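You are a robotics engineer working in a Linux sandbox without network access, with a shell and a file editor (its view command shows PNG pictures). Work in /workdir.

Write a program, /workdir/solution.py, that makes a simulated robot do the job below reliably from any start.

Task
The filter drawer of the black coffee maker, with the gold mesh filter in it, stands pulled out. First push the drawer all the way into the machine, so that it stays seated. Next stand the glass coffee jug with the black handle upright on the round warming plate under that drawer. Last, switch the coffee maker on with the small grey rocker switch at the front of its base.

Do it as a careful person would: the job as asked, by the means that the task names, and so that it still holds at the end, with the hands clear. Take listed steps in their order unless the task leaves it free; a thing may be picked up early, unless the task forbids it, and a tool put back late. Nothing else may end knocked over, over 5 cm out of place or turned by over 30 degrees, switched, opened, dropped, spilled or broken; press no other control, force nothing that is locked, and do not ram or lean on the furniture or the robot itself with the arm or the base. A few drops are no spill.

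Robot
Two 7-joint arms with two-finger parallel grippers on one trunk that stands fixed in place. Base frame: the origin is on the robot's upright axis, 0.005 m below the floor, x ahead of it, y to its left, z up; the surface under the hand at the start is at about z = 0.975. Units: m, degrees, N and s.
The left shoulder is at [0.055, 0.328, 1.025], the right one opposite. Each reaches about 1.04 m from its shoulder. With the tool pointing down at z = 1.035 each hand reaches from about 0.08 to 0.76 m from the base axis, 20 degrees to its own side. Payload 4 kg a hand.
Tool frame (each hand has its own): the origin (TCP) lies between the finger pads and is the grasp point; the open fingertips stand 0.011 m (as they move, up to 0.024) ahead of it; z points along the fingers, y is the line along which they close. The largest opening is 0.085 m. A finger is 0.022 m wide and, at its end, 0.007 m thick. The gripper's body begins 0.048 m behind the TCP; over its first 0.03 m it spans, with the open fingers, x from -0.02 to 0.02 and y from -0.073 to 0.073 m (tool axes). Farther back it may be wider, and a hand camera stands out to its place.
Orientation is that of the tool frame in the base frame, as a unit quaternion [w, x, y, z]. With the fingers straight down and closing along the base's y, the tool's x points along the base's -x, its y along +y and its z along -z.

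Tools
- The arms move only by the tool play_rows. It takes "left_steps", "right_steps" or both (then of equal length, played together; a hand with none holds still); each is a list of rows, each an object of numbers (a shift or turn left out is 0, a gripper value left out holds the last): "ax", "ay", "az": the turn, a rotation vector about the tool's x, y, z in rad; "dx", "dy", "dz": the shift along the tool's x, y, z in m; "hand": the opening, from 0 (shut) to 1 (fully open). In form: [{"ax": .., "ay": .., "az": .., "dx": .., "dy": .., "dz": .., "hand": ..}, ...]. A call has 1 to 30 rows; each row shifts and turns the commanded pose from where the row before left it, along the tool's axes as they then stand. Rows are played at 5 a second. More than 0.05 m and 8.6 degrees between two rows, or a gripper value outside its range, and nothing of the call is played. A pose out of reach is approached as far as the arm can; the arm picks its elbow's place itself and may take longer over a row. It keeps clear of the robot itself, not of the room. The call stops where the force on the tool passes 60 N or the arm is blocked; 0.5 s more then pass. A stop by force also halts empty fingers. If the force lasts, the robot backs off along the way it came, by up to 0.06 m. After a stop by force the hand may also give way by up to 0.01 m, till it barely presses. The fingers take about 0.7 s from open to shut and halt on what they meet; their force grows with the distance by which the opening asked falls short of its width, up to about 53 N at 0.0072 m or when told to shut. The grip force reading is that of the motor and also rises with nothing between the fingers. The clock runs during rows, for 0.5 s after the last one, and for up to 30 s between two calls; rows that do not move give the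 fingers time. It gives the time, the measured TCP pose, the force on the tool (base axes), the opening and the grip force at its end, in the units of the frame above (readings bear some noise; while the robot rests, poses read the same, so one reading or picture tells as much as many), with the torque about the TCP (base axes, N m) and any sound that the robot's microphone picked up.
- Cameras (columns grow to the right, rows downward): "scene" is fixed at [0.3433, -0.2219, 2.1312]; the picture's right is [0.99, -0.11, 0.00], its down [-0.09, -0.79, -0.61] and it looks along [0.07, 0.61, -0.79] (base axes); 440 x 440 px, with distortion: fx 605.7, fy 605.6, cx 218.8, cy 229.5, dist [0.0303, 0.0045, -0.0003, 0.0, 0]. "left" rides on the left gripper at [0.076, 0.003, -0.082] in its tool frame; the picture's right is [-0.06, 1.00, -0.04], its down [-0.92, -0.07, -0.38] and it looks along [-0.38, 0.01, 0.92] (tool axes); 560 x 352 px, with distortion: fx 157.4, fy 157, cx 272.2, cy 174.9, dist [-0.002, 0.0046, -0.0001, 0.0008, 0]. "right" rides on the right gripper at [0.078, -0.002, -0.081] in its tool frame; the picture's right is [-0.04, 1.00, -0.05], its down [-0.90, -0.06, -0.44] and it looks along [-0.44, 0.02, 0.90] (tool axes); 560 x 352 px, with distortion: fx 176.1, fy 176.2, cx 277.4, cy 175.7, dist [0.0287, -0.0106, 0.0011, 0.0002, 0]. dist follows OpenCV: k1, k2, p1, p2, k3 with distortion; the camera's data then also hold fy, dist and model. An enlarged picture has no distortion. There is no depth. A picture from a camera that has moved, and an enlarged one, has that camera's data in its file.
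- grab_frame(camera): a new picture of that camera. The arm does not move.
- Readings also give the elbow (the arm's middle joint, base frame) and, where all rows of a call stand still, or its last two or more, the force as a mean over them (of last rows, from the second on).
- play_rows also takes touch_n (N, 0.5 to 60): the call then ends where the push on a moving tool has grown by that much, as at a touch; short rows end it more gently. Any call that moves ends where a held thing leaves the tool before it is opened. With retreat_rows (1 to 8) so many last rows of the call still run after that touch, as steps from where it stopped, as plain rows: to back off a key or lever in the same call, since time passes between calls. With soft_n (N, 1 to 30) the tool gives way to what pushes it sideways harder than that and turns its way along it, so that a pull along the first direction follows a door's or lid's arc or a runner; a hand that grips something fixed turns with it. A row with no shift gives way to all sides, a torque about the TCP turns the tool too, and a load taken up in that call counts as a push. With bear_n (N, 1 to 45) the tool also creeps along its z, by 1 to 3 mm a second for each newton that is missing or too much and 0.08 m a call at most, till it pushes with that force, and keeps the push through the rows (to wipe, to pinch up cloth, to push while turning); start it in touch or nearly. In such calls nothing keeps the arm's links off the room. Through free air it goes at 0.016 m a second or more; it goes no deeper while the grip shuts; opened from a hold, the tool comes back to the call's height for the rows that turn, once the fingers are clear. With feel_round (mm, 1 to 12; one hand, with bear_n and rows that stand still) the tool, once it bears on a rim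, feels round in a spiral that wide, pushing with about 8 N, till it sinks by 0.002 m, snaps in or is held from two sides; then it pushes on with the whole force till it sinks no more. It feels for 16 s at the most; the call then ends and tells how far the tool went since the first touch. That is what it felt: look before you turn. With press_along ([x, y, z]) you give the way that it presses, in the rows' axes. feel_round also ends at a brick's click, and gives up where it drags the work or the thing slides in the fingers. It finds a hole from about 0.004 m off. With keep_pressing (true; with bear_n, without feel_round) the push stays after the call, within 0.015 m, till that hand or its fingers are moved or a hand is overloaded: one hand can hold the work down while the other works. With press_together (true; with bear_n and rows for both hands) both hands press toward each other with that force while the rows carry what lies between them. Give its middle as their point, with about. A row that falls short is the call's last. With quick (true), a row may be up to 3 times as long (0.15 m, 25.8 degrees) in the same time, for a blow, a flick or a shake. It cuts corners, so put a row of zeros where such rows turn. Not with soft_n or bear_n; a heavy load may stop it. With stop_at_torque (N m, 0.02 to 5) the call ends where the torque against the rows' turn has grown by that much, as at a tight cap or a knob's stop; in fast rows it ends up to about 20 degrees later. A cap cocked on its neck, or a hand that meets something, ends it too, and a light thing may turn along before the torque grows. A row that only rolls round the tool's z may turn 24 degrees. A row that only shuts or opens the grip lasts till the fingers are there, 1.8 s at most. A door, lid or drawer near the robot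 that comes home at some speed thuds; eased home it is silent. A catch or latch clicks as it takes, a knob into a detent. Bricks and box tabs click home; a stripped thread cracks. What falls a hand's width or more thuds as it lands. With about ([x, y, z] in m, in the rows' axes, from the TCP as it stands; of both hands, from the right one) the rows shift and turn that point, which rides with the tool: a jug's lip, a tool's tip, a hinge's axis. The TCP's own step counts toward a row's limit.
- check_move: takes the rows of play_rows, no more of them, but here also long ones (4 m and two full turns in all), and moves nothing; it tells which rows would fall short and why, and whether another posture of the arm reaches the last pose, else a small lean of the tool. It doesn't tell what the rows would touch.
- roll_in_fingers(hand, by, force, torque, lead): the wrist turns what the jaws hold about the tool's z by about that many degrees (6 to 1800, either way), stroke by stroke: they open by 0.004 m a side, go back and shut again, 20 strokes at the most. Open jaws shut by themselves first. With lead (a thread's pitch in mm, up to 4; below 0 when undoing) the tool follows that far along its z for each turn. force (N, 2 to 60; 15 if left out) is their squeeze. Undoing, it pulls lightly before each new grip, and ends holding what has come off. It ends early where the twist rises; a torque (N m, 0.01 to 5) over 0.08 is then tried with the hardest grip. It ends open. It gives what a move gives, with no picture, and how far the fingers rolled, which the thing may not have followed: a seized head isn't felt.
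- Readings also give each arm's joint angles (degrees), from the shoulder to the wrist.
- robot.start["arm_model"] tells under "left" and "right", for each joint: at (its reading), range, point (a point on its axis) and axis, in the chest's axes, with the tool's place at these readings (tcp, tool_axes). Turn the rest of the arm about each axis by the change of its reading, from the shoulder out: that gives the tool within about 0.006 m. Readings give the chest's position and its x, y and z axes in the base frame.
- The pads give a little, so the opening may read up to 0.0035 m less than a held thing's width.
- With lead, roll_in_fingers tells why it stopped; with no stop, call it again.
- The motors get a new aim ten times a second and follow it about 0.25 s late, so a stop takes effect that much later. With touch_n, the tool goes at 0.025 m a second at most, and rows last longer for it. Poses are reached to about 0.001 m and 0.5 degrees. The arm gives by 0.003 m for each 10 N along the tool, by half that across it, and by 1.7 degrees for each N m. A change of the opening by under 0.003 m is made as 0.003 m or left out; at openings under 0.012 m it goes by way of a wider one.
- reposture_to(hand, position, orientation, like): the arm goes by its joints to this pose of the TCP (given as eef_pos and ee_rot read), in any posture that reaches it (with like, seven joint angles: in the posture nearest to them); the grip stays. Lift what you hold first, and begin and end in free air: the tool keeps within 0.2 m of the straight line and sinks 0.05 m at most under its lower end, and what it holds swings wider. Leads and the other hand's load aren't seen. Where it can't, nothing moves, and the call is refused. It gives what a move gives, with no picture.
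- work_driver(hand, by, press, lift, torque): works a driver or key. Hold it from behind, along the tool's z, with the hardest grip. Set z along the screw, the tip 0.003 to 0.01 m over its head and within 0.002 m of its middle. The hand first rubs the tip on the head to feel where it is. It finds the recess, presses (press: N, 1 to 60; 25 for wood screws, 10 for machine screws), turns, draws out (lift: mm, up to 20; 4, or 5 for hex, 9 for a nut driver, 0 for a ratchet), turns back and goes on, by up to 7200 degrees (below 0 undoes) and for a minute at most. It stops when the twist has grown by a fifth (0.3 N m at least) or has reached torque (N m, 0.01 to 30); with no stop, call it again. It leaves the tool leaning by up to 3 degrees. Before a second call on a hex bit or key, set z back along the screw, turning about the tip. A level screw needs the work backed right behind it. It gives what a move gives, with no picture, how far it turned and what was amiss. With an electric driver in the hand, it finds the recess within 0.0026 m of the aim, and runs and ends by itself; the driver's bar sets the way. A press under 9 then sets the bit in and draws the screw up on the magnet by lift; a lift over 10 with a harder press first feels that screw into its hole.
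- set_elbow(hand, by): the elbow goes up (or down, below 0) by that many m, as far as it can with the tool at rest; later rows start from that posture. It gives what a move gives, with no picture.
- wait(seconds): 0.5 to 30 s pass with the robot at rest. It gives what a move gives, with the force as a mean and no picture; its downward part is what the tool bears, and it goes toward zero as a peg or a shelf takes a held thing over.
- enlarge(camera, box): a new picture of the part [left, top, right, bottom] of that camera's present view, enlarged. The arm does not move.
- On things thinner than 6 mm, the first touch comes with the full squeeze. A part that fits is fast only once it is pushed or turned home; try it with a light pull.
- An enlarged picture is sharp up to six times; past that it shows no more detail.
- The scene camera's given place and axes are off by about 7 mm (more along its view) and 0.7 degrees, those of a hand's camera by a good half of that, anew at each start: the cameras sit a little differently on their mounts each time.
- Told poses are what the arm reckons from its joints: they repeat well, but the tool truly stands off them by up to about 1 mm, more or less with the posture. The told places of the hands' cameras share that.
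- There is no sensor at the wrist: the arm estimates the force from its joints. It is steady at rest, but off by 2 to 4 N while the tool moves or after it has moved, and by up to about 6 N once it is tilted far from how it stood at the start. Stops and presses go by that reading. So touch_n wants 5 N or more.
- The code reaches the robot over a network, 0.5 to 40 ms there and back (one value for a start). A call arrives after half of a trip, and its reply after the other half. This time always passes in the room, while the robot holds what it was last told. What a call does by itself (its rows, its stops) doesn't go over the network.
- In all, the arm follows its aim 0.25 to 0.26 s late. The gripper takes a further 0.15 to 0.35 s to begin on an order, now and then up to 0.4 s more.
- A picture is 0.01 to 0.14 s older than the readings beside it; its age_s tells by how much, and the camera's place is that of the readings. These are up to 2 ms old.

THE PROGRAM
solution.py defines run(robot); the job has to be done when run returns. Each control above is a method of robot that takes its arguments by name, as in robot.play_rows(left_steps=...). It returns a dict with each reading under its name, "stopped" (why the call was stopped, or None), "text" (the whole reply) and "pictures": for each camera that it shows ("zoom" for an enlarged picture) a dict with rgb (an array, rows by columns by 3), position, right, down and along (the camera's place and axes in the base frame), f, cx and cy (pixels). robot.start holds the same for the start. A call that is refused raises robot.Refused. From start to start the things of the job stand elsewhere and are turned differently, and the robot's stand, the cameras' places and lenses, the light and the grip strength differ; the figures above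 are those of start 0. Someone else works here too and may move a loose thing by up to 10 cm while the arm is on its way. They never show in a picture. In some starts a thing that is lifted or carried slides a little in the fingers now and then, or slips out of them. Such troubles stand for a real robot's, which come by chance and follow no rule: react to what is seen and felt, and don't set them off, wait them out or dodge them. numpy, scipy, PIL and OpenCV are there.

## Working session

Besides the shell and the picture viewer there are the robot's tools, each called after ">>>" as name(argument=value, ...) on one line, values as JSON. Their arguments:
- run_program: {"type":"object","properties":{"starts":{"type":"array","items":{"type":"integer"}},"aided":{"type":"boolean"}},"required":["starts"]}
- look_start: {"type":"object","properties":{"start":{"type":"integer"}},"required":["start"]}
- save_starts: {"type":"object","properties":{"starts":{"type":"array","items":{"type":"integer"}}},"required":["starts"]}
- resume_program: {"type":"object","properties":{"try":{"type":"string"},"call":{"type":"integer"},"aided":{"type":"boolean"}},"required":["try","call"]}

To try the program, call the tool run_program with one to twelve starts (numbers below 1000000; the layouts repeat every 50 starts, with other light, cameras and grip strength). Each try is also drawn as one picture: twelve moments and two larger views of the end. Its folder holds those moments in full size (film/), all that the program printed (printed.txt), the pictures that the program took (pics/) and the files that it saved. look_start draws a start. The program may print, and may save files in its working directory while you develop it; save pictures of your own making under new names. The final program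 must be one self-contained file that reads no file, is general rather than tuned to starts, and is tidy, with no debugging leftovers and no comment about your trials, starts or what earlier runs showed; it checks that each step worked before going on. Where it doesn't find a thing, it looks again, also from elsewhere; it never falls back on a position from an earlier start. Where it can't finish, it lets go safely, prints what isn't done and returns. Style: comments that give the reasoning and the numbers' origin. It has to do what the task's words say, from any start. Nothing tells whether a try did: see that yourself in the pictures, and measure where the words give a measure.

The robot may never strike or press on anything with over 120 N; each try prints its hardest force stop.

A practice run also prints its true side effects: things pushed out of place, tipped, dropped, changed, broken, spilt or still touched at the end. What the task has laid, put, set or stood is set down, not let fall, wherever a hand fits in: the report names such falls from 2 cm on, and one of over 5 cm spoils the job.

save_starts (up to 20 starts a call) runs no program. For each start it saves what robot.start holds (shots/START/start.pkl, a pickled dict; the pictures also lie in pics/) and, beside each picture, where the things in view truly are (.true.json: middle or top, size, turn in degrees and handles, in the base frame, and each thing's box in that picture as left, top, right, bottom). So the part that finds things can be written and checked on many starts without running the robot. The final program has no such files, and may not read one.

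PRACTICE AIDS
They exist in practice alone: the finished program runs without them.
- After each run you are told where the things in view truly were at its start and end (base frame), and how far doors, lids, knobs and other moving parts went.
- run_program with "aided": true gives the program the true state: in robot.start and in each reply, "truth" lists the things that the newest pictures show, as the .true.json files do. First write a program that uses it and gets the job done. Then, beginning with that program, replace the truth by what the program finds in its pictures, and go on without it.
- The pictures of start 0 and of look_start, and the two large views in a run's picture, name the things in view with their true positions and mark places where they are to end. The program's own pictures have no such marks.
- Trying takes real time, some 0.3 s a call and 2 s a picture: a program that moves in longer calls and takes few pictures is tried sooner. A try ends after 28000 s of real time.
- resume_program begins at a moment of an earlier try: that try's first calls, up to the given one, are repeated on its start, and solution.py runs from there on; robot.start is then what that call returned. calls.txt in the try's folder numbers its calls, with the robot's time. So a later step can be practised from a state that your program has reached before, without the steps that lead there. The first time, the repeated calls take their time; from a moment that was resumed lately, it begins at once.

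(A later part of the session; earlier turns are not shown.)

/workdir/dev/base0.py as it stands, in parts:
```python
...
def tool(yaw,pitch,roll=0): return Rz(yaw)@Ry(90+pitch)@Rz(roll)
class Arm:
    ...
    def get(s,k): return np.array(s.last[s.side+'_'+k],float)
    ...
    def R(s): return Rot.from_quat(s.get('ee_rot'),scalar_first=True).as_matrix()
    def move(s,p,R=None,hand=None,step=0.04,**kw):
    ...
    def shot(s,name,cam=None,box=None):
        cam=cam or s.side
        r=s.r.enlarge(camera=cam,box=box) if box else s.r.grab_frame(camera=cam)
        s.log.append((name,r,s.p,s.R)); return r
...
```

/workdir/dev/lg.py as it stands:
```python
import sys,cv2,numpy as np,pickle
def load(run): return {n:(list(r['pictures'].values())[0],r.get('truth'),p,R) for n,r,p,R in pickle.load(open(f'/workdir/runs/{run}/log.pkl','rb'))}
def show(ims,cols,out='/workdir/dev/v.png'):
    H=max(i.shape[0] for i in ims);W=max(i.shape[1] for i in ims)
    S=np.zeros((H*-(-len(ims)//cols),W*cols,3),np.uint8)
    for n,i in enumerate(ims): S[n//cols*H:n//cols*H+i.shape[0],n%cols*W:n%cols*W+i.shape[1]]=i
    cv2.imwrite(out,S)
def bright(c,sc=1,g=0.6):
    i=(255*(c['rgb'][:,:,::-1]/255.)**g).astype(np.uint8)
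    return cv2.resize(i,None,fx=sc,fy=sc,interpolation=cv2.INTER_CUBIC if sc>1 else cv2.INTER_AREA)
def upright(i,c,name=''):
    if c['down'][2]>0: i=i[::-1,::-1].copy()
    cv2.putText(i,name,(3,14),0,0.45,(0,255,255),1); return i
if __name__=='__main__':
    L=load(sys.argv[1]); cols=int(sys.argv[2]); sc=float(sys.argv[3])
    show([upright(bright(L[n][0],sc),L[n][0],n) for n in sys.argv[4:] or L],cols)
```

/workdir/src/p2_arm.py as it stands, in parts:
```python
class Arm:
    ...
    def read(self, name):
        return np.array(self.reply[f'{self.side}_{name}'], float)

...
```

```bash
cd /workdir && python - <<'E'
import sys; sys.path.insert(0,'dev')
from lg import *
L=load('006_start25'); print(L['r_sw'][2],L['r_sw'][3][:,2])
E
head -3 runs/006_start25/printed.txt | cut -c1-150
cat dev/base0.py > solution.py; cat >> solution.py <<'E'
import io,contextlib
def q(a,*x,**k):
    with contextlib.redirect_stdout(io.StringIO()): return a.move(*x,**k)
def state(a):
    r=a.r.grab_frame(camera=a.side); return {t['name']:t for t in r['truth']}
def run(robot):
    a=Arm(robot,'left'); o=np.array([0.683,0.438,0.975]); R=tool(0,50); c=R@np.array([-0.011,0,0.024])
    for z in (0.031,0.0345):
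        q(a,o+(-0.15,0,z)-c,R,hand=0); q(a,o+(-0.108,0,z)-c,R,step=0.01); q(a,o+(-0.107,0,z)-c,R)
        f0=a.get('contact_force')
        for i in range(9):
            q(a,a.p+(0.0015,0,0)); s=state(a).get('coffee maker switch',{})
            print(i,(1e3*(a.p+c-o)).round(1),(f0-a.get('contact_force')).round(1),s.get('now'),s.get('pivot'))
            if i in(3,7): a.shot(f'z{z}{i}',box=[200,30,340,118])
    pickle.dump(a.log,open('log.pkl','wb'))
E
```

```text
[0.4322 0.0673 1.323 ] [ 0.07810882  0.90044013 -0.42790954]
move [0.3535 0.336  1.2292] -> [0.3536 0.3362 1.2293] rot err 0.3 [-107.5  -16.4  -74.8   72.3  -17.   111.  -153. ] F [ 1.1 -1.2 -1.5] w 0.0851 None
move [ 0.3736 -0.3346  1.2789] -> [ 0.3736 -0.3345  1.2784] rot err 0.3 [119.9  -7.4 111.7  59.7   7.4 117.4 175.4] F [ 1.   1.4 -1. ] w 0.0851 None
move [0.4315 0.0674 1.3236] -> [0.4322 0.0673 1.323 ] rot err 0.5 [163.3 -61.7  42.7  81.5  63.8  70.7 175.1] F [ 0.1  0.1 -1. ] w 0.0851 None
```

>>> resume_program(try="011_start0", call=99, aided=true)

```text
start 0: the program ran to its end; ended at 129 s after 46 calls; force stops 0; side effects: coffee switch is still touched; picture: runs/014_start0/film.png
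truly, at the start (base frame, m): filter drawer middle [0.543, 0.438, 1.231], slid to 0.114 (shut 0.0, open 0.133); coffee carafe middle [0.377, 0.472, 1.05], turned 63.0 degrees; warming plate top [0.683, 0.438, 1.018], turned -90.0 degrees; coffee maker switch middle [0.587, 0.438, 0.996], turned to -12.0 degrees (shut -12.0, open 12.0); floral pot lid middle [0.455, 0.136, 1.085], turned -90.0 degrees; mesh coffee filter middle [0.566, 0.438, 1.246], turned -90.0 degrees; glass turntable plate middle [0.471, -0.109, 1.047], turned -90.0 degrees; glass turntable plate middle [0.471, -0.105, 1.036], turned -90.0 degrees; plastic bowl lid middle [0.661, -0.4, 1.116], turned 90.0 degrees; stemless wine glass middle [0.66, -0.27, 1.038], turned -90.0 degrees; water tank middle [0.685, 0.315, 1.119], turned -90.0 degrees; dish rack middle [0.64, -0.518, 1.054], turned -90.0 degrees; round storage lid middle [0.606, -0.59, 1.068], turned -90.0 degrees; wooden drain board middle [0.646, -0.516, 0.981], turned -90.0 degrees; baking sheet middle [0.471, -0.008, 1.016], turned -89.0 degrees; drying mat middle [0.497, -0.026, 0.978], turned -90.0 degrees
truly, at the end (base frame, m): filter drawer middle [0.657, 0.438, 1.231], slid to 0.0 (shut 0.0, open 0.133); coffee carafe middle [0.659, 0.431, 1.092], turned -75.0 degrees; coffee maker switch middle [0.587, 0.438, 0.996], turned to -11.6 degrees (shut -12.0, open 12.0); water tank middle [0.685, 0.315, 1.119], turned -90.0 degrees; coffee maker middle [0.717, 0.4, 1.156], turned -90.0 degrees; glass turntable plate middle [0.471, -0.109, 1.047], turned -90.0 degrees; glass turntable plate middle [0.471, -0.105, 1.036], turned -90.0 degrees; plastic bowl lid middle [0.661, -0.4, 1.116], turned 90.0 degrees; stemless wine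 glass middle [0.66, -0.27, 1.038], turned -90.0 degrees; floral pot lid middle [0.455, 0.136, 1.085], turned -90.0 degrees; little wooden sign middle [0.732, 0.161, 1.078], turned -90.0 degrees; dish rack middle [0.64, -0.518, 1.054], turned -90.0 degrees; round storage lid middle [0.606, -0.59, 1.068], turned -90.0 degrees; wooden drain board middle [0.646, -0.516, 0.981], turned -90.0 degrees; baking sheet middle [0.471, -0.008, 1.016], turned -89.0 degrees; drying mat middle [0.497, -0.026, 0.978], turned -90.0 degrees
truly, parts that move: filter drawer slides from 0 (shut) to 133 (open) mm: 114 at the start, 0 to 114 on the way, 0 at the end; coffee maker switch turns from -12 (shut) to 12 (open) degrees: -12 at the start, -12 to -11.6 on the way, -11.6 at the end
0 [-106.     3.3   31.2] [-0.2  1.3  0.1] -12.0 [0.589, 0.438, 0.997]
1 [-104.1    3.1   31.9] [-0.1  0.3  0.9] -12.0 [0.589, 0.438, 0.997]
2 [-102.7    3.4   31.7] [1.7 0.  1.6] -12.0 [0.589, 0.438, 0.997]
3 [-100.9    2.9   32.2] [1.9 0.5 1.6] -12.0 [0.589, 0.438, 0.997]
4 [-100.     3.7   32.5] [ 1.8 -0.6  0.8] -12.0 [0.589, 0.438, 0.997]
5 [-99.2   3.6  32.9] [ 6.6 -1.1 -2.4] -12.0 [0.589, 0.438, 0.997]
6 [-99.2   3.5  32.9] [ 7.7 -1.2 -2.3] -12.0 [0.589, 0.438, 0.997]
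7 [-98.7   3.6  33.3] [10.4  0.7 -2.9] -12.0 [0.589, 0.438, 0.997]
8 [-97.9   3.7  34.2] [11.6  0.6 -4. ] -11.7 [0.589, 0.438, 0.997]
0 [-107.    -0.6   36.3] [ 0.1 -0.1 -1.6] -11.6 [0.589, 0.438, 0.997]
1 [-105.7   -0.5   36.3] [ 0.5 -1.5 -1.7] -11.6 [0.589, 0.438, 0.997]
2 [-104.    -0.9   36. ] [ 1.5  0.5 -1.5] -11.6 [0.589, 0.438, 0.997]
3 [-103.    -0.9   36.3] [ 1.2 -0.2 -1.8] -11.6 [0.589, 0.438, 0.997]
4 [-101.3   -1.1   36.3] [ 1.6  0.3 -1.3] -11.6 [0.589, 0.438, 0.997]
5 [-100.    -0.5   36.1] [ 0.2 -0.7 -1.4] -11.6 [0.589, 0.438, 0.997]
6 [-98.4  -0.8  36.2] [ 1.6  0.2 -0.1] -11.6 [0.589, 0.438, 0.997]
7 [-96.9  -0.6  36. ] [ 1.2 -0.3 -1.5] -11.6 [0.589, 0.438, 0.997]
8 [-95.6  -0.8  36. ] [ 1.7  0.2 -1.4] -11.6 [0.589, 0.438, 0.997]
```

```bash
cd /workdir && python dev/lg.py 014_start0 2 1.3
python - <<'E'
s=open('/workdir/solution.py').read()
s=s[:s.index('def run')]+'''
def run(robot):
    a=Arm(robot,'left'); o=np.array([0.683,0.438,0.975]); R=tool(0,50); c=R@np.array([-0.011,0,0.024])
    z=0.028
    q(a,o+(-0.15,0,z)-c,R,hand=0); q(a,o+(-0.108,0,z)-c,R,step=0.01); q(a,o+(-0.105,0,z)-c,R)
    f0=a.get('contact_force')
    for i,d in enumerate([(0.002,0,0)]*4+[(0,0,0.001)]*8+[(0.0015,0,0)]*4):
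        q(a,a.p+d); s=state(a).get('coffee maker switch',{})
        print(i,(1e3*(a.p+c-o)).round(1),(f0-a.get('contact_force')).round(1),s.get('now'),s.get('pivot'))
'''
open('/workdir/solution.py','w').write(s)
E
```

```text
(no output)
```

>>> resume_program(try="011_start0", call=99, aided=true)

```text
start 0: the program ran to its end; ended at 125 s after 35 calls; force stops 0; side effects: coffee switch is still touched; picture: runs/015_start0/film.png
truly, at the start (base frame, m): filter drawer middle [0.543, 0.438, 1.231], slid to 0.114 (shut 0.0, open 0.133); coffee carafe middle [0.377, 0.472, 1.05], turned 63.0 degrees; warming plate top [0.683, 0.438, 1.018], turned -90.0 degrees; coffee maker switch middle [0.587, 0.438, 0.996], turned to -12.0 degrees (shut -12.0, open 12.0); floral pot lid middle [0.455, 0.136, 1.085], turned -90.0 degrees; mesh coffee filter middle [0.566, 0.438, 1.246], turned -90.0 degrees; glass turntable plate middle [0.471, -0.109, 1.047], turned -90.0 degrees; glass turntable plate middle [0.471, -0.105, 1.036], turned -90.0 degrees; plastic bowl lid middle [0.661, -0.4, 1.116], turned 90.0 degrees; stemless wine glass middle [0.66, -0.27, 1.038], turned -90.0 degrees; water tank middle [0.685, 0.315, 1.119], turned -90.0 degrees; dish rack middle [0.64, -0.518, 1.054], turned -90.0 degrees; round storage lid middle [0.606, -0.59, 1.068], turned -90.0 degrees; wooden drain board middle [0.646, -0.516, 0.981], turned -90.0 degrees; baking sheet middle [0.471, -0.008, 1.016], turned -89.0 degrees; drying mat middle [0.497, -0.026, 0.978], turned -90.0 degrees
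truly, at the end (base frame, m): filter drawer middle [0.657, 0.438, 1.231], slid to 0.0 (shut 0.0, open 0.133); coffee carafe middle [0.659, 0.431, 1.092], turned -75.0 degrees; coffee maker switch middle [0.587, 0.438, 0.997], turned to 2.2 degrees (shut -12.0, open 12.0); water tank middle [0.685, 0.315, 1.119], turned -90.0 degrees; coffee maker middle [0.717, 0.4, 1.156], turned -90.0 degrees; glass turntable plate middle [0.471, -0.109, 1.047], turned -90.0 degrees; glass turntable plate middle [0.471, -0.105, 1.036], turned -90.0 degrees; plastic bowl lid middle [0.661, -0.4, 1.116], turned 90.0 degrees; stemless wine glass middle [0.66, -0.27, 1.038], turned -90.0 degrees; little wooden sign middle [0.732, 0.161, 1.078], turned -90.0 degrees; floral pot lid middle [0.455, 0.136, 1.085], turned -90.0 degrees; dish rack middle [0.64, -0.518, 1.054], turned -90.0 degrees; round storage lid middle [0.606, -0.59, 1.068], turned -90.0 degrees; wooden drain board middle [0.646, -0.516, 0.981], turned -90.0 degrees; baking sheet middle [0.471, -0.008, 1.016], turned -89.0 degrees; drying mat middle [0.497, -0.026, 0.978], turned -90.0 degrees
truly, parts that move: filter drawer slides from 0 (shut) to 133 (open) mm: 114 at the start, 0 to 114 on the way, 0 at the end; coffee maker switch turns from -12 (shut) to 12 (open) degrees: -12 at the start, -12 to 2.2 on the way, 2.2 at the end
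0 [-104.4    0.6   29.6] [ 0.  -0.2  0.2] -12.0 [0.589, 0.438, 0.997]
1 [-102.7    1.4   29.6] [ 0.9  0.  -0.5] -11.8 [0.589, 0.438, 0.997]
2 [-102.5    1.3   29.3] [ 7.2 -0.9 -1.8] -11.7 [0.589, 0.438, 0.997]
3 [-101.     1.3   30.6] [ 8.6 -1.1 -3.6] -2.8 [0.589, 0.438, 0.997]
4 [-100.3    1.2   31. ] [ 6.7 -1.6 -1.2] 1.3 [0.589, 0.438, 0.997]
5 [-100.     1.    31.4] [ 4.9 -1.3  1.4] 1.6 [0.589, 0.438, 0.997]
6 [-99.9   0.6  32.1] [ 3.7 -1.3  1.5] 2.2 [0.589, 0.438, 0.997]
7 [-97.6  -0.7  36. ] [-0.9 -0.4  1.1] 2.2 [0.589, 0.438, 0.997]
8 [-97.5  -0.7  36.1] [-0.9 -0.3  1. ] 2.2 [0.589, 0.438, 0.997]
9 [-97.3  -2.3  37.2] [-0.1  0.   0.7] 2.2 [0.589, 0.438, 0.997]
10 [-96.6  -2.8  39. ] [-1.4  1.6  0.7] 2.2 [0.589, 0.438, 0.997]
11 [-96.4  -2.1  39.3] [ 0.1 -1.  -0.3] 2.2 [0.589, 0.438, 0.997]
12 [-94.8  -1.9  39.2] [-1.2 -0.9  0.1] 2.2 [0.589, 0.438, 0.997]
13 [-93.3  -1.7  39.3] [-0.6 -0.4 -0.1] 2.2 [0.589, 0.438, 0.997]
14 [-92.1  -1.9  39.4] [ 0.2 -0.4 -0.4] 2.2 [0.589, 0.438, 0.997]
15 [-91.4  -1.9  39.4] [ 3.1 -1.1 -0.4] 2.2 [0.589, 0.438, 0.997]
```

View /workdir/dev/v.png

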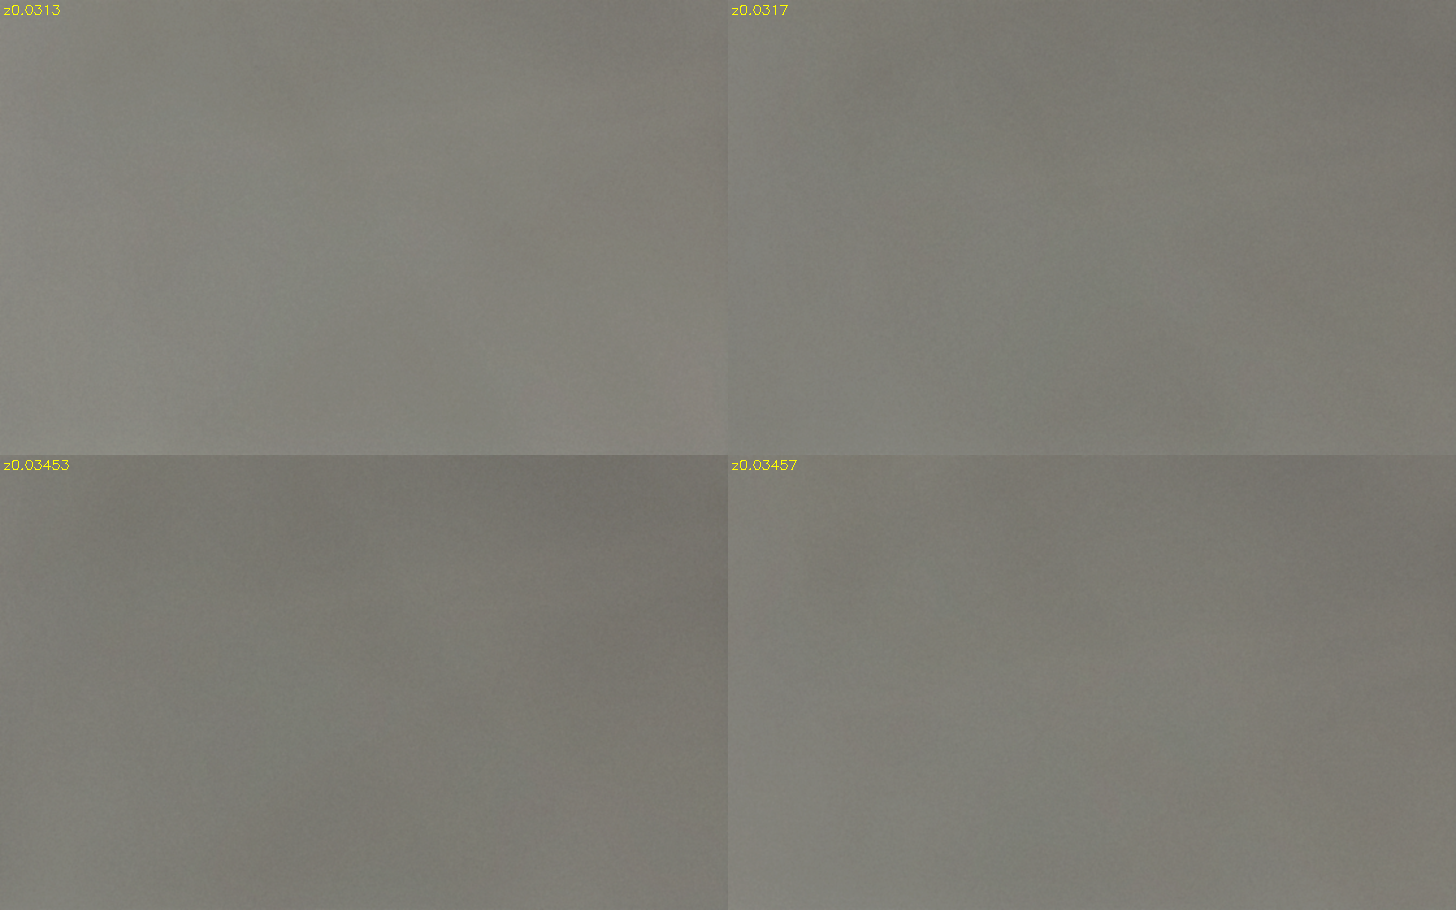

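```bash
cd /workdir && ls && wc -l src/* dev/*.py && cat src/p0_head.py src/p1_geom.py
```

```text
dev
pics
runs
shots
solution.py
src
start0
   56 src/p0_head.py
  117 src/p1_geom.py
  267 src/p2_arm.py
  375 src/p4_job.py
  123 dev/aided_scene.py
   68 dev/base0.py
   56 dev/fake.py
   33 dev/kin0.py
   16 dev/lg.py
   17 dev/ortho.py
   13 dev/sheet.py
   19 dev/tab.py
 1160 total
"""Shut the coffee maker's filter drawer, stand the jug on the plate, switch on.

One hand does the whole job. Its camera finds the machine and the jug by
fitting simple solid models to their outlines (Scene), every move is first
played through on a model of the arm (Routes), and every step is checked by
sight before the next one begins (Job).

A pose is [x, y, z, yaw, bank, tilt] in m and degrees: turns about z, then the
new x, then the new y. The things' shapes were measured in rectified close-up
pictures. They are given at nominal size; the actual scale is fitted.
"""
import copy
import itertools
from types import SimpleNamespace

import cv2
import numpy as np
from scipy.spatial.distance import cdist
from scipy.spatial.transform import Rotation

# The machine's frame: origin on the counter under the middle of the warming
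# plate, x into the machine, y to the left. Boxes are (low corner, high corner).
BASE = ((-0.094, -0.158, 0.0), (0.15, 0.078, 0.043))
COLUMN = ((0.08, -0.158, 0.0), (0.15, 0.078, 0.33))
TANK = ((-0.07, -0.156, 0.043), (0.074, -0.09, 0.245))
HEAD = ((-0.088, -0.158, 0.233), (0.15, 0.078, 0.362))
DRAWER_FRONT = ((-0.083, -0.066, 0.233), (-0.074, 0.066, 0.321))
PULL = ((-0.1135, -0.046, 0.2725), (-0.1025, 0.046, 0.2835))  # the drawer's bar handle
PLATE_Z = BASE[1][2]
DRAWER_TRAVEL = 0.133

# The kitchen corner round the machine, as zones to keep out of.
KITCHEN = (
    ((-2.0, 0.12, -1.0), (1.0, 1.0, 2.0)),       # side wall
    ((-0.445, -2.0, -1.0), (1.0, 1.0, 0.0)),     # counter
    ((-0.105, -2.0, 0.40), (1.0, 1.0, 2.0)),     # wall cabinet
    ((-0.15, -2.0, 0.40), (1.0, -0.2, 2.0)),     # its handles
    ((-0.42, -2.0, 0.0), (1.0, -0.16, 0.06)),    # drying mat and baking sheets
    ((-0.37, -0.45, 0.0), (-0.09, -0.18, 0.17)),  # pot lid on them
    ((-0.03, -2.0, 0.0), (1.0, -0.16, 0.40)),    # ornaments at the back
    ((-0.26, -2.0, 0.0), (1.0, -0.66, 0.28)),    # glasses and dish rack
)
# Until the machine is found (base frame): all beside the robot's shoulders, and all
# that may stand on a counter at about z = 0.975.
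UNSEEN = (((-1.0, 0.45, 0.0), (2.0, 2.0, 3.0)), ((-1.0, -2.0, 0.0), (2.0, -0.45, 3.0)),
          ((0.2, -2.0, 0.0), (2.0, 2.0, 1.15)))
# Where the jug may stand, and how high it reaches, as long as it isn't found.
JUG_ZONE = ((-0.52, -0.25, 0.0), (0.08, 0.12, 0.15))

# The jug's frame: origin in the middle of its foot, x toward the handle.
JUG_HEIGHT = 0.149
RIM_RADIUS = 0.061
HANDLE = ((0.058, 0.0, 0.137), (0.095, 0.0, 0.137), (0.107, 0.0, 0.125), (0.107, 0.0, 0.041))
HANDLE_RADIUS = 0.007

FULL_OPENING = 0.085


class GiveUp(Exception):
    """The job can't go on; the text says why."""


def wrap(degrees):
    return (np.asarray(degrees) + 180.0) % 360.0 - 180.0


def unit(vectors):
    return vectors / np.linalg.norm(vectors, axis=-1, keepdims=True)


def rotation(pose):
    return Rotation.from_euler('ZXY', np.asarray(pose, float)[..., 3:], degrees=True)


def pose_of(position, turn):
    return np.r_[position, turn.as_euler('ZXY', degrees=True)]


def tool_pose(position, yaw, pitch):
    """The fingers point to `yaw` and `pitch` below the level, the camera under them."""
    return np.r_[position, yaw, 0.0, 90.0 + pitch]


def place(frame, points):
    """Points that are given in the frame of a pose, seen from outside it."""
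    return np.asarray(points) @ rotation(frame).as_matrix().T + frame[:3]


def compose(frame, pose):
    return pose_of(place(frame, pose[:3]), rotation(frame) * rotation(pose))


def inverse(pose):
    back = rotation(pose).inv()
    return pose_of(-back.apply(pose[:3]), back)


def shifted(pose, shift):
    return np.r_[pose[:3] + shift, pose[3:]]


def backed(pose, distance):
    """The tool drawn back along its fingers."""
    return np.r_[place(pose, (0.0, 0.0, -distance)), pose[3:]]


def difference(goal, start):
    """The change from pose to pose, each angle the short way round."""
    change = np.asarray(goal) - start
    change[..., 3:] = wrap(change[..., 3:])
    return change


def extent(change, metres, degrees):
    """How many steps of that length and turn a change of pose is worth."""
    return np.maximum(np.linalg.norm(change[..., :3], axis=-1) / metres,
                      np.linalg.norm(change[..., 3:], axis=-1) / degrees)


def with_radii(centres, radii):
    """Balls: (x, y, z, radius)."""
    return np.concatenate([centres, np.broadcast_to(radii, centres.shape[:-1])[..., None]], -1)


def beads(start, end, radius, count):
    return with_radii(np.linspace(start, end, count), radius)


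def ring(radius, height, count):
    angles = np.linspace(0.0, 2.0 * np.pi, count, endpoint=False)
    return np.c_[radius * np.cos(angles), radius * np.sin(angles), np.full(count, height)]


def box_gaps(balls, boxes):
    """The distance of each ball from each box; below 0 where they overlap."""
    beyond = [np.maximum(boxes[:, 0, i] - balls[..., i, None], balls[..., i, None] - boxes[:, 1, i])
              for i in range(3)]
    outside = np.sqrt(sum(np.maximum(b, 0.0) ** 2 for b in beyond))
    return outside + np.minimum(np.maximum.reduce(beyond), 0.0) - balls[..., 3:]


def ball_gaps(balls, others):
    apart = cdist(balls[..., :3].reshape(-1, 3), others[:, :3])
    return apart.reshape(*balls.shape[:-1], -1) - balls[..., 3:] - others[:, 3]


def tip_reach(opening):
    """How far the fingertips stand ahead of the TCP: they swing on 57.5 mm links."""
    return np.sqrt(0.0575 ** 2 - (opening / 2 - 0.0057) ** 2) - 0.033


def hand_balls(opening):
    """The hand as balls in the tool frame: those of the fingertips, and the rest."""
    tip, tips = tip_reach(opening), []
    rest = [beads((0, 0, -0.088), (0, 0, -0.15), 0.04, 3),                     # body
            beads((0, 0, -0.19), (0, 0, -0.27), 0.05, 3),                      # wrist
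            beads((0.055, 0, -0.11), (0.082, 0, -0.102), 0.028, 2),            # camera
            beads((0.06, -0.025, -0.155), (0.06, 0.025, -0.155), 0.028, 2),    # wrist module
            beads((-0.036, 0, -0.095), (-0.036, 0, -0.11), 0.025, 2)]          # plug
    for side in (-1, 1):
        pad, knuckle = side * (opening / 2 + 0.004), side * (opening / 2 + 0.012)
        tips += [beads((x, pad, tip - 0.004), (x, pad, tip - 0.028), 0.006, 3)
                 for x in (-0.006, 0.006)]
        rest.append(beads((0, knuckle, tip - 0.054), (0, side * 0.05, -0.078), 0.021, 3))
    return np.concatenate(tips), np.concatenate(rest)


def jug_balls(scale):
    """The jug as balls in its own frame; the foot, which touches down, is left out."""
    return scale * np.r_[with_radii(ring(0.03, 0.06, 8), 0.038),
                         with_radii(ring(0.053, 0.141, 20), 0.009),
                         beads(HANDLE[0], HANDLE[1], 0.008, 3),
                         beads(HANDLE[2], (0.107, 0.0, 0.052), 0.008, 6)]
```

```bash
cd /workdir && cat src/p2_arm.py
```

```text
class Arm:
    """One arm: its readings, its moves and a model of its joints."""

    def __init__(self, robot, side):
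        self.robot, self.side, self.reply = robot, side, robot.start
        model, chest = robot.start['arm_model'][side], np.array(robot.start['chest position'])
        self.rest, self.limits = np.radians(model['at']), np.radians(model['range']).T
        self.points, self.axes = np.array(model['point']) + chest, unit(np.array(model['axis']))
        self.tcp, self.tool_axes = np.array(model['tcp']) + chest, np.array(model['tool_axes']).T
        self.camera = place(inverse(self.pose), robot.start['pictures'][side]['position'])

    def read(self, name):
        return np.array(self.reply[f'{self.side}_{name}'], float)

    @property
    def pose(self):
        return pose_of(self.read('eef_pos'), Rotation.from_quat(np.roll(self.read('ee_rot'), -1)))

    @property
    def joints(self):
        return np.radians(self.read('joint angles'))

    @property
    def opening(self):
        return float(self.read('gripper_width'))

    def rows(self, poses, metres, degrees):
        """Rows, none longer than that, that lead from here through the poses."""
        track = [self.pose]
        for goal in poses:
            start = track[-1]
            change = difference(goal, start)
            count = int(np.ceil(extent(change, metres, degrees) - 1e-6))
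            track += [start + change * (i + 1) / count for i in range(count)]
        rows = []
        for start, goal in zip(track, track[1:]):
            step = compose(inverse(start), goal)
            values = np.r_[step[:3], rotation(step).as_rotvec()].tolist()
            rows.append(dict(zip(('dx', 'dy', 'dz', 'ax', 'ay', 'az'), values)))
        return rows

    def play(self, rows, **options):
        """Play the rows, 30 to a call; False if something stopped them."""
        for first in range(0, len(rows), 30):
            steps = {f'{self.side}_steps': rows[first:first + 30]}
            self.reply = self.robot.play_rows(**steps, **options)
            if self.reply['stopped']:
                return False
        return True

    def move(self, *poses, speed=0.15, **options):
        """Go through the poses; a row lasts 0.2 s and may turn by 8.6 degrees."""
        return self.play(self.rows(poses, 0.2 * speed, 7.5), **options)

    def reposture(self, pose, joints):
        self.reply = self.robot.reposture_to(
            hand=self.side, position=pose[:3].tolist(), like=np.degrees(joints).tolist(),
            orientation=np.roll(rotation(pose).as_quat(), 1).tolist())
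        return not self.reply['stopped']

    def nudge(self, shift, **options):
        return self.move(shifted(self.pose, shift), **options)

    def grip(self, opening):
        """Drive the fingers to that opening; the still rows cover their lag."""
        if abs(opening - self.opening) > 0.002:
            self.play([{'hand': opening / FULL_OPENING}] * 3)

    def reaches(self, poses):
        """Ask the robot itself, which also knows where its own body is."""
        rows = self.rows(poses, 0.3, 60.0)[:30]
        return not rows or 'fall short' not in self.robot.check_move(
            **{f'{self.side}_steps': rows})['text']

    def forward(self, joints):
        """For each row of joint angles: the TCP, the tool's axes, the joints' points and axes."""
        turn, shift = np.tile(np.eye(3), (len(joints), 1, 1)), np.zeros((len(joints), 3))
        points, axes = [], []
        for point, axis, angles in zip(self.points, self.axes, (joints - self.rest).T):
            points.append(turn @ point + shift)
            axes.append(turn @ axis)
            turn = turn @ Rotation.from_rotvec(np.outer(angles, axis)).as_matrix()
            shift = points[-1] - turn @ point
        return turn @ self.tcp + shift, turn @ self.tool_axes, np.stack(points, 1), np.stack(axes, 1)

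    def follow(self, joints, poses, limited=True):
        """Follow a small step as the robot does, with the least motion of the joints.

        Gives the new joint angles, and whether each pose was reached.
        """
        wanted, limits = rotation(poses).as_matrix(), self.limits if limited else (-9.0, 9.0)
        for _ in range(4):
            tcp, turn, points, axes = self.forward(joints)
            error = np.c_[poses[:, :3] - tcp, 0.5 * np.cross(turn, wanted, axis=1).sum(2)]
            effect = np.concatenate([np.cross(axes, tcp[:, None] - points), axes], 2)
            for _ in range(2):  # the second time without the joints that are at a stop
                square = effect.transpose(0, 2, 1) @ effect + 2e-4 * np.eye(6)
                change = (effect @ np.linalg.solve(square, error[..., None]))[..., 0]
                moved = np.clip(joints + np.clip(change, -0.4, 0.4), *limits)
                effect[moved == joints] = 0.0
            joints = moved
        return joints, np.linalg.norm(error * (1, 1, 1, 0.2, 0.2, 0.2), axis=1) < 0.002

    def solve(self, joints, poses):
        """Postures for these poses near the given ones, and whether each is a real one."""
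        for _ in range(5):
            joints, reached = self.follow(joints, poses, limited=False)
        joints = np.radians(wrap(np.degrees(joints)))
        inside = (joints > self.limits[0] + 0.05) & (joints < self.limits[1] - 0.05)
        return joints, reached & inside.all(1)

    def balls(self, joints, riders):
        """For each row of joint angles: the balls that ride on the tool, then the links.

        The links are 15 mm fatter than they are, as the elbow's place is only foreseen.
        """
        tcp, turn, points, _ = self.forward(joints)
        shoulder, elbow, wrist = points[:, 1], points[:, 3], points[:, 5]
        centres = np.concatenate([riders[:, :3] @ turn.transpose(0, 2, 1) + tcp[:, None],
                                  np.linspace(wrist, elbow, 6, axis=1),
                                  np.linspace(elbow, shoulder, 6, axis=1)[:, 1:4]], 1)
        radii = np.r_[riders[:, 3], 0.08, np.full(4, 0.065), 0.085, np.full(3, 0.07)]
        return np.dstack([centres, np.broadcast_to(radii, centres.shape[:2])])


class Routes:
    """Ways for the hand, played through on the model leg by leg.

    A way is a namespace of the choices that make it up, its poses, its cost and
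    the joint angles at its end. Ways that leave the arm's reach or come too
    near to anything drop out.
    """
    LEAST_GAP = 0.003  # about what sight and the arm may be off together
    EASY_GAP = 0.025   # anything nearer than this makes a way cost more
    # Postures to search from: the upper arm leaning every way, the forearm ahead.
    SEEDS = [np.radians((turn, lean, 0.75 * turn, 85, 0, 90, 0))
             for turn in range(-150, 151, 50) for lean in (-25, 25)]

    def __init__(self, arm, idle_arm, scene):
        self.arm, self.scene = arm, scene
        self.idle = idle_arm.balls(idle_arm.joints[None], hand_balls(FULL_OPENING)[1])[0]
        self.ways = [SimpleNamespace(poses=[arm.pose], joints=arm.joints, cost=0.0, swing=None)]

    def keep(self, count):
        self.ways = sorted(self.ways, key=lambda way: way.cost)[:count]
        return self

    def branch(self, name, options, cost=lambda option: 0.0):
        """New routes in which every way is split into one for each option."""
        routes = copy.copy(self)
        routes.ways = [SimpleNamespace(**{**vars(way), name: option, 'cost': way.cost + cost(option)})
                       for way in self.ways for option in options]
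        return routes

    def gaps(self, balls, with_jug):
        scene = self.scene
        local = np.concatenate([place(inverse(scene.machine), balls[..., :3]), balls[..., 3:]], -1)
        others = np.r_[self.idle, scene.jug_obstacle()] if with_jug else self.idle
        return np.concatenate([box_gaps(local, scene.obstacles()), ball_gaps(balls, others)], -1)

    def gauge(self, balls_now, with_jug):
        """A measure of the least gap round each set of balls. What is near now may stay as near."""
        allowance = np.maximum(0.0, 2 * self.LEAST_GAP - self.gaps(balls_now, with_jug))
        return lambda balls: (self.gaps(balls, with_jug) + allowance).min((1, 2))

    def arm_gauge(self, opening, with_tips=True, with_jug=True):
        hand, hand_now = (np.concatenate(hand_balls(width)[0 if with_tips else 1:])
                          for width in (opening, self.arm.opening))
        gauge = self.gauge(self.arm.balls(self.arm.joints[None], hand_now), with_jug)
        return lambda joints: gauge(self.arm.balls(joints, hand))

    def add_leg(self, goals, joints, steps, advance):
        """Step all ways to their goals. advance(which ways, how far along) gives their gaps."""
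        gap, effort = np.full(len(goals), self.EASY_GAP), np.zeros(len(goals))
        for step in range(1, int(steps.max()) + 1):
            going = np.flatnonzero((steps >= step) & (gap >= self.LEAST_GAP))
            if len(going):
                gap[going] = np.minimum(gap[going], advance(going, step / steps[going, None]))
                # Near a joint's stop or with the wrist straight the arm is hard to foresee.
                at_stop = np.abs(joints[going, None] - self.arm.limits).min((1, 2)) < 0.05
                effort[going] += 1 + 5 * (at_stop | (np.abs(joints[going, 5]) < 0.35))
        costs = 0.03 * effort + 2.0 * (1.0 - gap / self.EASY_GAP) ** 2
        for way, goal, end, cost in zip(self.ways, goals, joints, costs):
            way.poses, way.joints, way.cost = way.poses + [goal], end, way.cost + cost
        self.ways = list(itertools.compress(self.ways, gap >= self.LEAST_GAP))
        return self

    def extend(self, goal, opening, touching=False, carrying=False):
        """Add a straight leg to the pose goal(way).

        While touching, the fingertips may meet things; while carrying, the jug
        rides along as way.grasp holds it.
        """
        if not self.ways:
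            return self
        goals = np.array([goal(way) for way in self.ways])
        start = np.array([way.poses[-1] for way in self.ways])
        joints = np.array([way.joints for way in self.ways])
        change = difference(goals, start)
        arm_gap = self.arm_gauge(opening, not (touching or carrying), not carrying)
        if carrying:
            jug, jug_gap = jug_balls(self.scene.scale), self.gauge(self.scene.jug_obstacle(), False)
            load = np.array([place(way.grasp.jug, jug[:, :3]) for way in self.ways])

        def advance(going, part):
            poses = start[going] + part * change[going]
            joints[going], reached = self.arm.follow(joints[going], poses)
            gap = np.where(reached, arm_gap(joints[going]), 0.0)
            if carrying:
                centres = load[going] @ rotation(poses).inv().as_matrix() + poses[:, None, :3]
                gap = np.minimum(gap, jug_gap(with_radii(centres, jug[:, 3])))
            return gap

        return self.add_leg(goals, joints, np.ceil(extent(change, 0.025, 8.0) - 1e-6), advance)

    def swing(self, goal, opening, imagined=False):
        """Add a leg to goal(way) that goes by the joints, into any posture there.

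        An imagined one only tells which postures there are.
        """
        routes = self.branch('seed', self.SEEDS)
        if routes.ways:
            ends, real = self.arm.solve(np.array([way.seed for way in routes.ways]),
                                        np.array([goal(way) for way in routes.ways]))
            routes.ways, ends = list(itertools.compress(routes.ways, real)), ends[real]
        if not routes.ways:
            return routes
        start = ends if imagined else np.array([way.joints for way in routes.ways])
        for way, end in zip(routes.ways, ends):
            way.swing = len(way.poses), end
        arm_gap, change = self.arm_gauge(opening), ends - start
        return routes.add_leg([goal(way) for way in routes.ways], ends,
                              np.ceil(np.abs(change).max(1) / np.radians(12)),
                              lambda going, part: arm_gap(start[going] + part * change[going]))

    def approach(self, goal, opening):
        """Lead from here to goal(way): straight, over the top, or by way of a place above
        the counter that has room to swing the elbow and to wind the wrist afresh.
        """
        scene, here = self.scene, self.arm.pose
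        level = scene.point(0, 0, JUG_HEIGHT)[2] + 0.08

        def raised(pose, height):
            return np.r_[pose[:2], max(pose[2], height), pose[3:]]

        near = self.branch('level', (0.0, level)).extend(lambda way: raised(here, way.level), opening)
        swung = []
        for x, y in ((-0.3, -0.08), (-0.42, -0.17)):
            hub = np.r_[scene.point(x, y, 0)[:2], level]
            far = near.branch('pitch', (90, 70), lambda pitch: 0.5)
            far = far.extend(lambda way: tool_pose(hub, here[3], way.pitch), opening).keep(1)
            swung += far.branch('level', [level]).swing(
                lambda way: tool_pose(hub, goal(way)[3], 90), opening).ways
        near.ways += swung
        near.extend(lambda way: raised(goal(way), way.level), opening).extend(goal, opening)
        for way in near.ways:
            way.arrival = len(way.poses)
        return near

    def best(self):
        """The cheapest way whose beginning the robot agrees to, or None."""
        for way in self.keep(25).ways:
            if self.arm.reaches(way.poses[1:way.swing[0] if way.swing else None]):
                return way
        return None
```

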